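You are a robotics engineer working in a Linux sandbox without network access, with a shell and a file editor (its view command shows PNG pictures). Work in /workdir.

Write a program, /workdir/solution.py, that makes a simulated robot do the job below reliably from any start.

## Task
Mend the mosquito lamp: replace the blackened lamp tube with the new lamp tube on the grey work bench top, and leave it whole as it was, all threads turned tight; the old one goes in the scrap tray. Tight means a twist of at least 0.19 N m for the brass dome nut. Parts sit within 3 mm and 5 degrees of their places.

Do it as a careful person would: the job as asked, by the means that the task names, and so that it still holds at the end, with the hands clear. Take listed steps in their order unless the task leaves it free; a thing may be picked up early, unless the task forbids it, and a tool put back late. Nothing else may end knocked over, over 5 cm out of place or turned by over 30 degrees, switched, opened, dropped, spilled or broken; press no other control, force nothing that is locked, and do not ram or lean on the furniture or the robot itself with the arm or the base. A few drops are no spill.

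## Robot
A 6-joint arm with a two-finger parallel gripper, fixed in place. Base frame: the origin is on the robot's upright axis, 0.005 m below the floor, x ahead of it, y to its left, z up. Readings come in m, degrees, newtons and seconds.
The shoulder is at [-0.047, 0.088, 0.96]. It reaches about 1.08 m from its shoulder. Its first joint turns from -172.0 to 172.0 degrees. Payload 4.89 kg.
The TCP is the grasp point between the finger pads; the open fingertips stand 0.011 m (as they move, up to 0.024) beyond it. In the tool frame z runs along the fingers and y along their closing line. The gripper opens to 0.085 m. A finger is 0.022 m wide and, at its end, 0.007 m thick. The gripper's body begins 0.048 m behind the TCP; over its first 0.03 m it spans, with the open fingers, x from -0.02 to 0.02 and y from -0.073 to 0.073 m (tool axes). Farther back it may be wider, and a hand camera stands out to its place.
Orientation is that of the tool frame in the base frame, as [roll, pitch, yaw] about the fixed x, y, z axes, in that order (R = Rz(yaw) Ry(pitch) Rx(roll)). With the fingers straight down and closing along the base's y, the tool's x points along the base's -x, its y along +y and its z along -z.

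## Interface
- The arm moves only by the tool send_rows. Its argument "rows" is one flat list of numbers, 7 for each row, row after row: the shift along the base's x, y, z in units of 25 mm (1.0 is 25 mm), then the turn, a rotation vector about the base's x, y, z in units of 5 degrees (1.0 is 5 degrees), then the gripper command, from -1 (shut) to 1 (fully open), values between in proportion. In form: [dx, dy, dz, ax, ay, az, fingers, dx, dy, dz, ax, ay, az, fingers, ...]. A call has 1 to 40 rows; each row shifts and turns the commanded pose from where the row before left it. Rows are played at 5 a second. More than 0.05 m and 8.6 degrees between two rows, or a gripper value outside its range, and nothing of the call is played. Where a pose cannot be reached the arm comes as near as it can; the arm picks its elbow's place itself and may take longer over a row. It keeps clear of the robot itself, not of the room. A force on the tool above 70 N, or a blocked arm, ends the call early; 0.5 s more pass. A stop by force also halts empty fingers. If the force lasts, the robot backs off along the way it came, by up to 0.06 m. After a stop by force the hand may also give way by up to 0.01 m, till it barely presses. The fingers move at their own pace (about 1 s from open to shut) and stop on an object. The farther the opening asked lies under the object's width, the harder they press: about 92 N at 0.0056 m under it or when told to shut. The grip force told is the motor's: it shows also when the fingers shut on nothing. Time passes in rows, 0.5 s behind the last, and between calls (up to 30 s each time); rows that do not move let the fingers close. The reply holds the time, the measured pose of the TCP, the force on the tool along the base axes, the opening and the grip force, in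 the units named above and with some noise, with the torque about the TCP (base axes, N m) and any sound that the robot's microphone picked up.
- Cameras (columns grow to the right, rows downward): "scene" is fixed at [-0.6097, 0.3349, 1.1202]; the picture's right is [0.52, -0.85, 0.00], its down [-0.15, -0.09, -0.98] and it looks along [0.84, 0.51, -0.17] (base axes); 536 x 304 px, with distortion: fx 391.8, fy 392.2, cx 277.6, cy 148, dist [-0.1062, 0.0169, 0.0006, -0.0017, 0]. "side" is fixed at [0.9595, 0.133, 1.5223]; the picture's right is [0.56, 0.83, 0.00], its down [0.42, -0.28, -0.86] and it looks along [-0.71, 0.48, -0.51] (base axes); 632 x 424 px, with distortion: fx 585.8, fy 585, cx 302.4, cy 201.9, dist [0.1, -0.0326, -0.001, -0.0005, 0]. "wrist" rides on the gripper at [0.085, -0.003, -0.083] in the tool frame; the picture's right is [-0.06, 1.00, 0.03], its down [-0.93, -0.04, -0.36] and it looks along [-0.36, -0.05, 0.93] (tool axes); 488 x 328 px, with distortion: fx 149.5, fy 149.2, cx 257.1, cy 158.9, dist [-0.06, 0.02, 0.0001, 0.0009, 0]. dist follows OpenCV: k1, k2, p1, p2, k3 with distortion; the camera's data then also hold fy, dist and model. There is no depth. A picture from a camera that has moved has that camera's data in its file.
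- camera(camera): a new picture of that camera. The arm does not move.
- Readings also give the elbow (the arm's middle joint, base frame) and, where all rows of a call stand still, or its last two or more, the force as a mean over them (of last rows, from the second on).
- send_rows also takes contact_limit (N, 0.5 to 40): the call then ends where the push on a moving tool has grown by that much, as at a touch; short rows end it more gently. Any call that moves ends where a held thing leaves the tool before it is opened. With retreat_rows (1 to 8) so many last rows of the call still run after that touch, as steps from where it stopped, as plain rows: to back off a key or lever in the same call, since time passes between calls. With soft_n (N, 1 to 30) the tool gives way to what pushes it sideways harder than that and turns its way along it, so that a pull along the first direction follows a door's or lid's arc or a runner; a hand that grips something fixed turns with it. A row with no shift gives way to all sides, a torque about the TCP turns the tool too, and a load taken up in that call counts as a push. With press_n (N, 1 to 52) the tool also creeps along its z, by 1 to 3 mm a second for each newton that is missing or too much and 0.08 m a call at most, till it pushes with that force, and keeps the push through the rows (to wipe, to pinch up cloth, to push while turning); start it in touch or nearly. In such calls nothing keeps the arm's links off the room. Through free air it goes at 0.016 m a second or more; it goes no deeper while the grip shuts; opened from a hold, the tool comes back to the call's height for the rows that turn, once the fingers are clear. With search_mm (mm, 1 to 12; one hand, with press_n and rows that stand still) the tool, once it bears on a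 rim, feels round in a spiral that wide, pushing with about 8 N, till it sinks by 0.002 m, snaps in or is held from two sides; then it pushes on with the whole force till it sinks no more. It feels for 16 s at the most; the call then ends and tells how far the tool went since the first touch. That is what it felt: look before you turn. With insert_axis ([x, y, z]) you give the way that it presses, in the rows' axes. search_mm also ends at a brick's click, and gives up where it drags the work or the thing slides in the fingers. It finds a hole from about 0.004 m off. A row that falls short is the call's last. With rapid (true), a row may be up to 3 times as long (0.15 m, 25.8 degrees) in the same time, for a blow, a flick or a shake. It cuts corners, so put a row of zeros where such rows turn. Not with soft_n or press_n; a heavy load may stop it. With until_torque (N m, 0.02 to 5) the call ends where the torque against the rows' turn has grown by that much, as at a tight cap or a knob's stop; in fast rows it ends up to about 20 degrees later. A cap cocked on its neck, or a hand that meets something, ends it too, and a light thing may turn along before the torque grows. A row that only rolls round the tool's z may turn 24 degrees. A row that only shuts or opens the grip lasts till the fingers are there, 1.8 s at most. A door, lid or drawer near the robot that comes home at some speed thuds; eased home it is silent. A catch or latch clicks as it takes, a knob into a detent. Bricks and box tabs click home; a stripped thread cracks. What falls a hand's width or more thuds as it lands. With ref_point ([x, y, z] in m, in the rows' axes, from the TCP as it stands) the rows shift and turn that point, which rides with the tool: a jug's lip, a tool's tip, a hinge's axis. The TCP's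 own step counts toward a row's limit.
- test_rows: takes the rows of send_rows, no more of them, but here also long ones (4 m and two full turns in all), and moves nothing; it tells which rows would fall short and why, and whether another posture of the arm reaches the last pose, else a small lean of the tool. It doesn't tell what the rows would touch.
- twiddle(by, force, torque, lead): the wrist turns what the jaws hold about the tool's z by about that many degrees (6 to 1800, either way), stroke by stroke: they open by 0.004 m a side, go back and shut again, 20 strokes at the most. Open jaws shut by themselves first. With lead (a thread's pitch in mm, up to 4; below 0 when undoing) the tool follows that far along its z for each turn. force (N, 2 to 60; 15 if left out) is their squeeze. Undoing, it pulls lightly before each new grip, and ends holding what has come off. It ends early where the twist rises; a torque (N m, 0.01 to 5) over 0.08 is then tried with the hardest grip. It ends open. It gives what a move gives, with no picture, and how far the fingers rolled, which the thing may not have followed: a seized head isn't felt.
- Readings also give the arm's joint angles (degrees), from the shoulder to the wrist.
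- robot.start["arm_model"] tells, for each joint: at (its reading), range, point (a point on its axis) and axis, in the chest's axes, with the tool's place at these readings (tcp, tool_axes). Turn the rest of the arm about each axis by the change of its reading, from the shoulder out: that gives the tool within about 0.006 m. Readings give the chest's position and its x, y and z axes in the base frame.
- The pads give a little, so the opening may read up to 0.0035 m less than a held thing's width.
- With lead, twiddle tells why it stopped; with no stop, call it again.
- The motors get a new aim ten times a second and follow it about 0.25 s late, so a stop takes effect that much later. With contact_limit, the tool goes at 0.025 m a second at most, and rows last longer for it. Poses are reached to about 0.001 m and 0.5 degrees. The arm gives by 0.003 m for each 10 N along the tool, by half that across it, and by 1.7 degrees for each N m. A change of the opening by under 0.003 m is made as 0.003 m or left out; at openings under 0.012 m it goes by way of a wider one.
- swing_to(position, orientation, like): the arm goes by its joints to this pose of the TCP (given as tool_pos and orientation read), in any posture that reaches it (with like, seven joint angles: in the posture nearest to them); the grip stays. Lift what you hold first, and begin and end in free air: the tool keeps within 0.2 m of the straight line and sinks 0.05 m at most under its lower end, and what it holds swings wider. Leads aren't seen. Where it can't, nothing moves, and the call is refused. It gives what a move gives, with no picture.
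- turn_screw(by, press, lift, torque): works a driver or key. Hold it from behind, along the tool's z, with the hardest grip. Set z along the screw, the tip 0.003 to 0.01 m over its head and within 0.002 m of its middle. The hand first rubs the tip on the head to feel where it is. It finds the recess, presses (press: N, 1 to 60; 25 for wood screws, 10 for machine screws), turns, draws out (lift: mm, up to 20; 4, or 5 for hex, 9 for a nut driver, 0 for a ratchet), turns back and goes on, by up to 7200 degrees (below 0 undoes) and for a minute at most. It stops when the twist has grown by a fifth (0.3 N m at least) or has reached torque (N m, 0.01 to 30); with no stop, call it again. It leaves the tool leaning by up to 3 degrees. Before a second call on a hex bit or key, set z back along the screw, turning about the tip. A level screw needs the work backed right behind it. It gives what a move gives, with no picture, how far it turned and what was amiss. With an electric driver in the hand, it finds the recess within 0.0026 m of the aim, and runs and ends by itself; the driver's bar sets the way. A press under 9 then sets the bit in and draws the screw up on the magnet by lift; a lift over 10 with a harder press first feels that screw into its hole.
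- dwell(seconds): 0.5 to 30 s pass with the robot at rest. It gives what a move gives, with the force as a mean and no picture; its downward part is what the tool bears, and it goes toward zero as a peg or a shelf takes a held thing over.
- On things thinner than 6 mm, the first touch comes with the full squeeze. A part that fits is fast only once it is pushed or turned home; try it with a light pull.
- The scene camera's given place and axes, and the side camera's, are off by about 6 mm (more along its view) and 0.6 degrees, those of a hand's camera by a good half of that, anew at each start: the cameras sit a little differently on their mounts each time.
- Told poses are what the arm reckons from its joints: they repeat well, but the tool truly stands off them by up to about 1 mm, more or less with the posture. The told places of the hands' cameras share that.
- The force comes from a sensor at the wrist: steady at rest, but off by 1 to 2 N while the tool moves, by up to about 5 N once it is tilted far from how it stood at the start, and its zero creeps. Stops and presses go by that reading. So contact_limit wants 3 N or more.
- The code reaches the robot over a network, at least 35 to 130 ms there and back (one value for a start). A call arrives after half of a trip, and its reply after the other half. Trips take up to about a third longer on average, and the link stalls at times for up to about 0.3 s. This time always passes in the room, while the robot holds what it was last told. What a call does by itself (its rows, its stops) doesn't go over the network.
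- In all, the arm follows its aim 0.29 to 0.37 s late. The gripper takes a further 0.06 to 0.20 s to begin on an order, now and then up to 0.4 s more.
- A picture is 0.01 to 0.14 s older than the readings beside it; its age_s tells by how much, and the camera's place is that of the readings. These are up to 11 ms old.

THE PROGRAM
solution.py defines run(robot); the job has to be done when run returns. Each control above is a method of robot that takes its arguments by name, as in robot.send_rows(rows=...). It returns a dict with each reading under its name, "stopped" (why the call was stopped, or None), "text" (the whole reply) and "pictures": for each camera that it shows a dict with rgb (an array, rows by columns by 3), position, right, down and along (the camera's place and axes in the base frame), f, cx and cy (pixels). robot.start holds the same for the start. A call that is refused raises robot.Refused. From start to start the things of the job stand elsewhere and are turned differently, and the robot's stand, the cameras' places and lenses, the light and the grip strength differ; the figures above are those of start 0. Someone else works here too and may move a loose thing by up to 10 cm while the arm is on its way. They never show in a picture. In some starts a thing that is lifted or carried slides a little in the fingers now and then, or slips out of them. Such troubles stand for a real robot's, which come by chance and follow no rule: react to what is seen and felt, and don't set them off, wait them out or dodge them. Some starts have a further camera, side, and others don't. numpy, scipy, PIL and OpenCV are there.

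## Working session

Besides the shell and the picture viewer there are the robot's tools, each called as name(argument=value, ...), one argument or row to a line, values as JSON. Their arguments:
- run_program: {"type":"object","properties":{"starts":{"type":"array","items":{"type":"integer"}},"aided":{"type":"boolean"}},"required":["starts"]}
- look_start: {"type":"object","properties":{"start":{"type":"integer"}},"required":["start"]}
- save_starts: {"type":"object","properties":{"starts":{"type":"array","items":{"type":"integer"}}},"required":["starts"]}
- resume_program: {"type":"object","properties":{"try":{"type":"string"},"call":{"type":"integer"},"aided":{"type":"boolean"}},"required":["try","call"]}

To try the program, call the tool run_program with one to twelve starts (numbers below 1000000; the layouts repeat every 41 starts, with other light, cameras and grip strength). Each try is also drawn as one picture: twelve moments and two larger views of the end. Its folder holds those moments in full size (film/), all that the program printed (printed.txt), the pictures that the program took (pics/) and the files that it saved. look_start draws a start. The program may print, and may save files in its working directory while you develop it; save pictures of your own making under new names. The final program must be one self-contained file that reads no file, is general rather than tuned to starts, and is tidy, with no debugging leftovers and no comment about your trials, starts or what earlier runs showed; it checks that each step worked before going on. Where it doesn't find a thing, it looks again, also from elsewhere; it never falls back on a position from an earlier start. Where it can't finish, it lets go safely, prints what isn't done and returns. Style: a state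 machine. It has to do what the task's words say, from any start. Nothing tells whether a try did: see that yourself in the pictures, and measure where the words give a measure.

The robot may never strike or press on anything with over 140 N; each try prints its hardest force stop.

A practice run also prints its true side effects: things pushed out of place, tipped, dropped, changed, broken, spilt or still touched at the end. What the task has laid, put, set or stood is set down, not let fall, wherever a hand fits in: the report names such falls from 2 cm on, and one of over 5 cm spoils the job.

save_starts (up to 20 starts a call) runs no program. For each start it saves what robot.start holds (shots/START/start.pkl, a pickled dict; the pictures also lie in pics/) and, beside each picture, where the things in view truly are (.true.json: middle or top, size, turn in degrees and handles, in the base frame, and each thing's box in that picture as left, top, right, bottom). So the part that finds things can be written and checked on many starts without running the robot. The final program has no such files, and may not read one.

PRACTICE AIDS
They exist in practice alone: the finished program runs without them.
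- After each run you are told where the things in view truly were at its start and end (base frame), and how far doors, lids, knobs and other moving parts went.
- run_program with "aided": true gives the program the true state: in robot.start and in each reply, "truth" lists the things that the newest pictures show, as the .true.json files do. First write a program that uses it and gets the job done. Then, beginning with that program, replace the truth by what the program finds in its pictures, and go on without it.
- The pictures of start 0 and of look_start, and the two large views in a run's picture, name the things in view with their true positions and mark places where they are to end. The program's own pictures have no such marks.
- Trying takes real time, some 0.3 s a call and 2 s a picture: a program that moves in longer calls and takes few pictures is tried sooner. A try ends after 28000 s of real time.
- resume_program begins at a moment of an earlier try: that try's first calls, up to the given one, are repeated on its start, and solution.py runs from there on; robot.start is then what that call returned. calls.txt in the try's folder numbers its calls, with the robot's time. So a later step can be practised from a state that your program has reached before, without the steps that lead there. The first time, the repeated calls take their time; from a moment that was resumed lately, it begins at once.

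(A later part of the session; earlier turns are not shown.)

View /workdir/runs/063_start449/film.png

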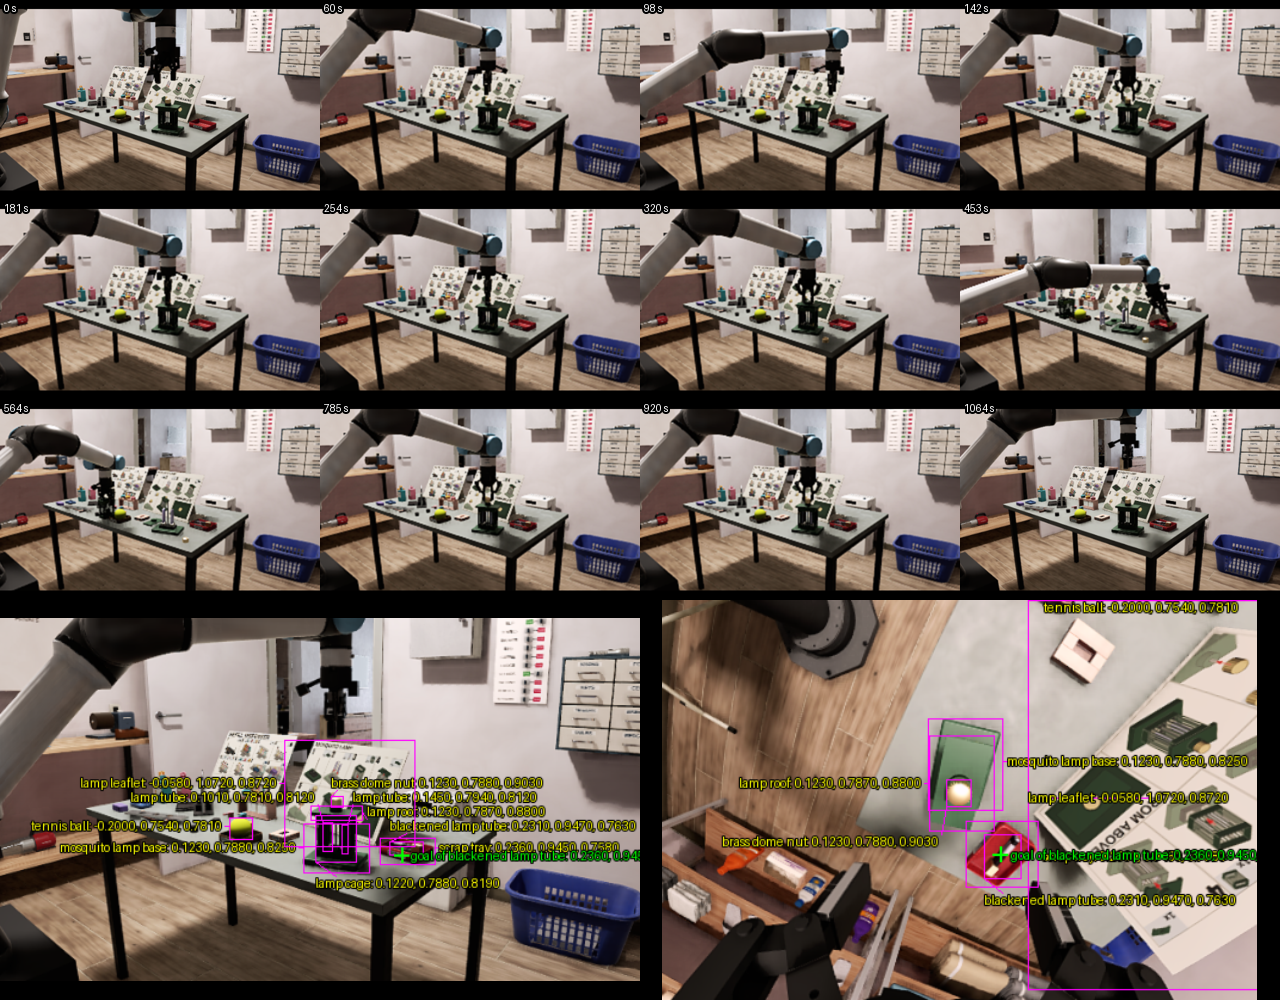

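```bash
cd /workdir && ls src; ls runs/063_start449/pics | grep png | tr '\n' ' '; ls runs/063_start449/film; grep -n -i "tray" solution.py
```

```text
a_head.py
b_arm.py
c_shapes.py
d_things.py
e_view.py
f_fit.py
g_search.py
h_scene.py
i_hand.py
j_job.py
000_scene.png 000_side.png 000_wrist.png 002_wrist.png 005_wrist.png 007_wrist.png 010_wrist.png 013_wrist.png 015_wrist.png 018_wrist.png 020_wrist.png 023_wrist.png 025_wrist.png 028_wrist.png 030_wrist.png 033_wrist.png 035_wrist.png 038_wrist.png 044_wrist.png 047_wrist.png 050_wrist.png 052_wrist.png 055_wrist.png 161_wrist.png 167_wrist.png 170_wrist.png 180_wrist.png 186_wrist.png 189_wrist.png 203_wrist.png 208_wrist.png 211_wrist.png 213_wrist.png 215_wrist.png 217_wrist.png 220_wrist.png 229_wrist.png 238_wrist.png 240_wrist.png 243_wrist.png 245_wrist.png 248_wrist.png 257_wrist.png 260_wrist.png 266_wrist.png 271_wrist.png 273_wrist.png 275_wrist.png 278_wrist.png 289_wrist.png 292_wrist.png 301_wrist.png 305_wrist.png 307_wrist.png 309_wrist.png 313_wrist.png 322_wrist.png 325_wrist.png 332_wrist.png 336_wrist.png 338_wrist.png 340_wrist.png 342_wrist.png 344_wrist.png 348_wrist.png 357_wrist.png 360_wrist.png 368_wrist.png 373_wrist.png 375_wrist.png 465_wrist.png 497_wrist.png 499_wrist.png 501_wrist.png 526_wrist.png 528_wrist.png 530_wrist.png 532_wrist.png 533_wrist.png 00_0s.png
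01_60s.png
02_98s.png
03_142s.png
04_181s.png
05_254s.png
06_320s.png
07_453s.png
08_564s.png
09_785s.png
10_920s.png
11_1064s.png
381:TRAY_HALF, TRAY_RIM, TRAY_FLOOR = (0.065, 0.0445), 0.0285, 0.004
395:TRAY = [slab(*TRAY_HALF, 0.01, [(0.002, 0.0), (0.0, TRAY_RIM)])]
939:        self.tray = Thing("scrap tray", TRAY, "red")
971:        return [thing for thing in self.parts + [self.tray] if thing.pose is not None and thing.name not in left_out]
1020:        doubt = leeway(stretch=0.08 * (thing is self.tray), yaw=20.0 * (thing is not self.nut))
1121:    def tray_cover(self):
1122:        """Looks at the tray, and gives the share of its floor that something covers."""
1123:        views = self.locate(self.tray)
1124:        floor = self.tray.to_world(lattice(0.01 * UP, 0.05, 0, 0.002) * (1, 0.6, 1))
1145:        A good one has room all round, is near the lamp, and is away from the edge, the tray and the new tube."""
1149:                       for other, room, weight in ((self.tray, 0.08, 0.2), (self.new_tube, 0.015, 0.3)))
1427:        """Tool poses that tip the held tube over its foot into the tray while it swivels between the pads."""
1428:        tray, scale = self.scene.tray, self.scene.scale
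1429:        floor = tray.pose.p + TRAY_FLOOR * UP
1442:    def lay_in_tray(self):
1446:        for along in (scene.tray.pose.R[:, 0], -scene.tray.pose.R[:, 0]):
1451:                    room = min(scene.comfort(pose, arm.gap, tube, scene.tray) for pose in path[::4] + path[-1:])
1453:        along, side = best(options, "the scrap tray is out of reach")
1454:        across = scene.tray.pose.R[:, 1]
1455:        beside = 0.08 * across * np.sign(across @ (arm.reach.shoulder - scene.tray.pose.p))
1457:        scene.tray.pose = scene.confirm(scene.tray, self.study(), within=0.015)
1463:            raise Trouble("the blackened tube did not reach the floor of the tray")
1467:        foot = scene.tray.to_world((TRAY_FLOOR + FOOT_HALF[0]) * UP) - TUBE_LENGTH / 2 * along
1663:            undone.append("the blackened tube is not in the scrap tray")
1718:        """Finds the new tube, the tray and the free room on the bench."""
1722:        for thing in (scene.tray, scene.new_tube):
1798:        covered = scene.tray_cover() > 0.06
1805:        hand.lay_in_tray()
```

```bash
cd /workdir && sed -n 1420,1480p solution.py; sed -n 1790,1815p solution.py; sed -n 225,250p runs/063_start449/calls.txt | cut -c1-220; python - <<'E'
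import cv2,numpy as np
ims=[]
for n in (229,238,240,243,245,248):
    im=cv2.imread(f'runs/063_start449/pics/{n}_wrist.png')
    im=cv2.resize(im,(660,440),interpolation=cv2.INTER_CUBIC)
    cv2.putText(im,str(n),(5,20),0,0.7,(0,255,255),2)
    ims.append(im)
cv2.imwrite('/tmp/v449.png',np.vstack([np.hstack(ims[:2]),np.hstack(ims[2:4]),np.hstack(ims[4:])]))
E
```

```text
        scene.mounted.add(part)
        self.let_go()
        view = scene.look()
        scene.track_lamp(view)
        scene.confirm(part, view)

    def laying_path(self, along, side):
        """Tool poses that tip the held tube over its foot into the tray while it swivels between the pads."""
        tray, scale = self.scene.tray, self.scene.scale
        floor = tray.pose.p + TRAY_FLOOR * UP
        pads = (fingertip(self.arm.gap) - PAD_MIDDLE) * UP
        lever, half = self.hold.inverse().apply(pads)[2], TUBE_LENGTH * scale / 2
        path = []
        for tilt in np.arange(25.0, 91.0, 2.5):
            edge = floor + np.interp(tilt, (25, 50, 72), (0.005 - half, 0.008 - half, -half)) * along
            axis = np.sin(np.radians(tilt)) * along + np.cos(np.radians(tilt)) * UP
            spot = edge + lever * axis + FOOT_HALF[0] * np.cross(axis, np.cross(UP, along))
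            pose = downward(spot, bearing(side * along), -side * np.interp(tilt, (25, 70), (25, 0)))
            if spot[2] > floor[2] + PAD_MIDDLE + 0.003:
                path.append(pose.shifted(-pose.R @ pads))
        return path

    def lay_in_tray(self):
        arm, scene, tube = self.arm, self.scene, self.held
        pads = (fingertip(arm.gap) - PAD_MIDDLE) * UP
        options = []
        for along in (scene.tray.pose.R[:, 0], -scene.tray.pose.R[:, 0]):
            for side in (1, -1):
                path = self.laying_path(along, side)
                slack, roll = np.transpose([arm.reach.posture(pose) for pose in path])
                if abs(roll).max() < arm.reach.roll_limit - 20:
                    room = min(scene.comfort(pose, arm.gap, tube, scene.tray) for pose in path[::4] + path[-1:])
                    options.append((room + min(slack.min() - 0.02, 0), (along, side)))
        along, side = best(options, "the scrap tray is out of reach")
        across = scene.tray.pose.R[:, 1]
        beside = 0.08 * across * np.sign(across @ (arm.reach.shoulder - scene.tray.pose.p))
        self.go_over(self.laying_path(along, side)[0].shifted(beside))
        scene.tray.pose = scene.confirm(scene.tray, self.study(), within=0.015)
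        path = self.laying_path(along, side)
        inside = path[0].shifted(0.015 * along + 0.012 * UP)
        self.go_over(inside)
        self.move(inside.shifted(0.04 * UP), inside, path[0].shifted(0.012 * UP), **WARY)
        if not self.touch(0.03) or arm.pose.p[2] > path[0].p[2] + 0.012:
            raise Trouble("the blackened tube did not reach the floor of the tray")
        self.hold = self.hold.shifted((arm.pose.p[2] - path[0].p[2]) / -path[0].R[2, 2] * UP)
        arm.pivot = pads
        arm.move(*self.laying_path(along, side), contact_limit=20)
        foot = scene.tray.to_world((TRAY_FLOOR + FOOT_HALF[0]) * UP) - TUBE_LENGTH / 2 * along
        tube.pose = upright(foot, bearing(along)).turned(90 * np.cross(UP, along), foot)
        self.let_go()


# ---------------------------------------------------------------- the nut

STROKE = 270.0          # degrees that the wrist turns the nut in one go
LAST_ARC = 22           # degrees that it turns the snug nut before the lamp is looked at again
SNUG = 0.1              # N m
TIGHT = 0.3             # N m, aimed at
TIGHT_ENOUGH = 0.26     # N m, the 0.19 asked for and a margin for the sensor


            hand.set_down(part.side, ease)
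            scene.locate(part)
        hand.take(part, by_top(part))
        hand.set_down()
        scene.locate(part)

    def scrap_old_tube(self):
        scene, hand, tube = self.scene, self.hand, self.scene.old_tube
        covered = scene.tray_cover() > 0.06
        if tube not in scene.mounted:
            self.scrapped = covered
            if self.scrapped:
                return self.fit_new_tube
            self.find_standing(tube)
        hand.take(tube, hand.grips(tube, TUBE_GRIP))
        hand.lay_in_tray()
        return self.scrap_old_tube

    def refit(self, part, grips, seating, yaws=(0,)):
        """Puts a part on the lamp by the first of its grips.

        A part that stands too cramped for that is first fetched to a free place, by any grip and a leaning hand."""
        scene, hand = self.scene, self.hand
        for pitches in (range(-35, 36, 5), ()):
            self.find_standing(part)
            if part in scene.mounted:
225 523.4 s send_rows
226 528.0 s send_rows
227 530.3 s send_rows
228 530.4 s camera
229 531.5 s send_rows
230 533.0 s send_rows
231 535.8 s send_rows
232 535.8 s camera
233 541.8 s send_rows
234 541.9 s camera
235 546.1 s send_rows
236 546.1 s camera
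237 552.1 s send_rows
238 555.6 s send_rows
239 555.7 s camera
240 557.0 s send_rows
241 562.9 s send_rows
242 564.0 s send_rows
243 565.2 s send_rows
244 567.4 s send_rows
245 568.7 s send_rows
246 571.1 s send_rows
247 573.6 s send_rows
248 581.1 s send_rows
249 581.2 s camera
250 582.8 s send_rows
```

View /tmp/v449.png

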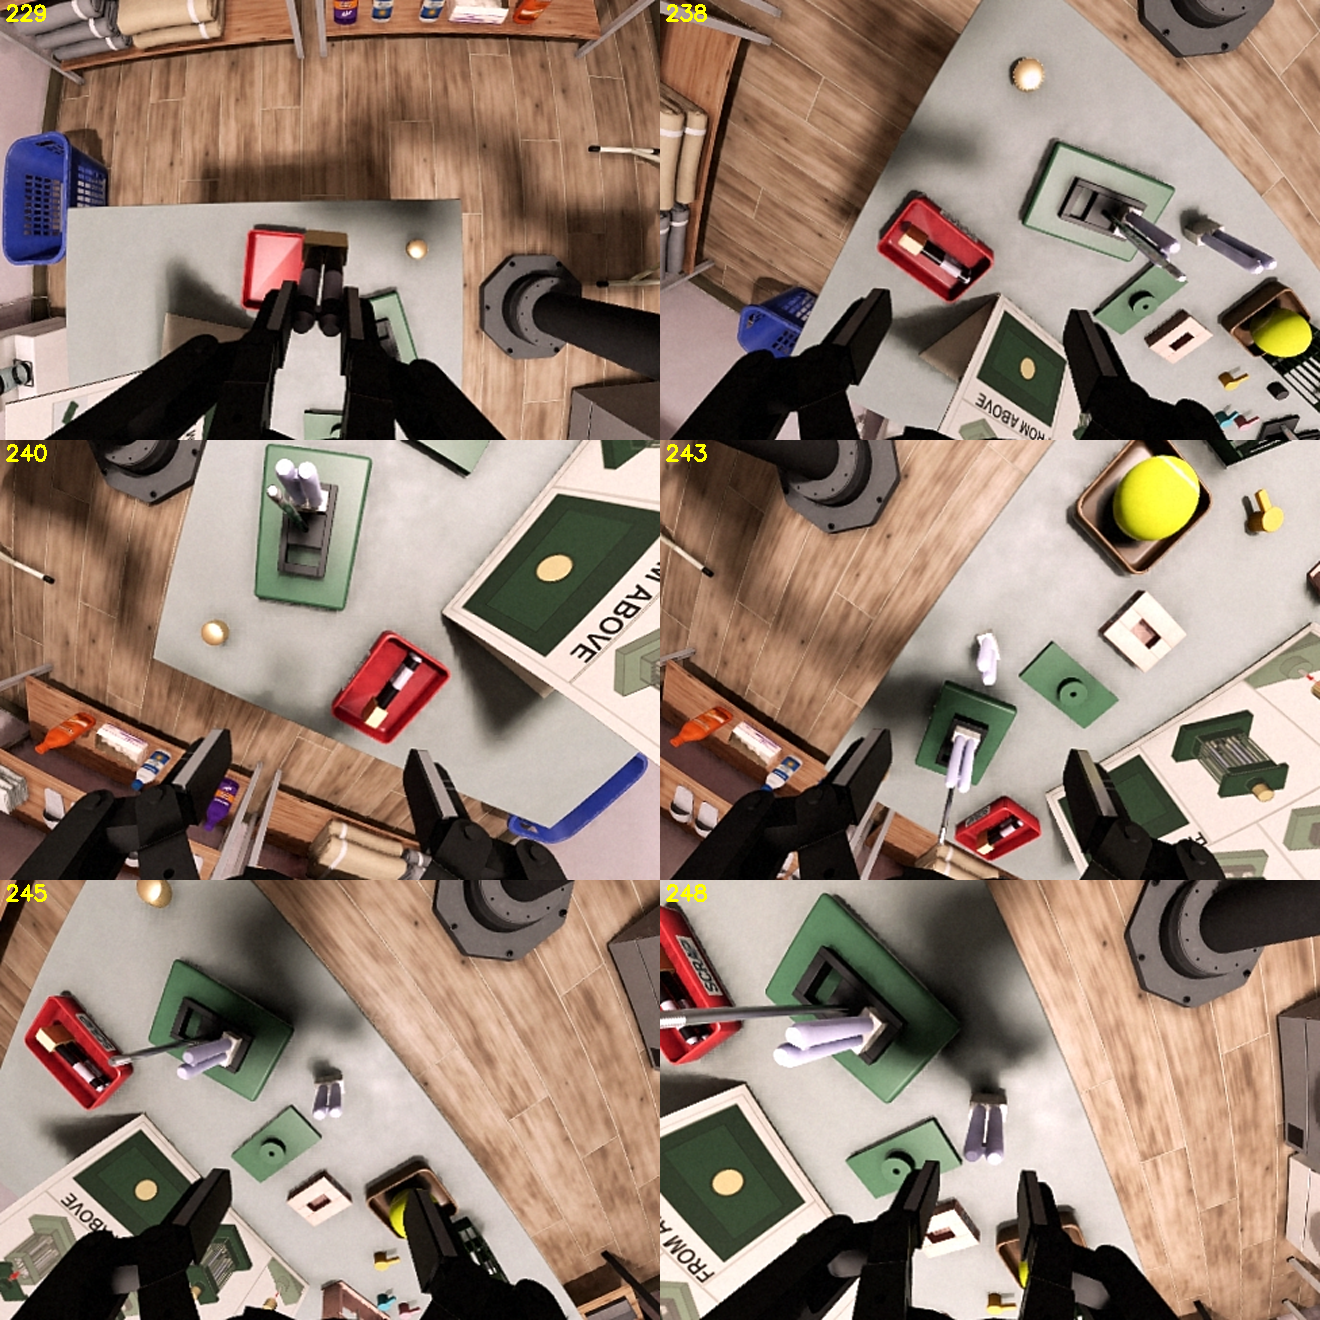

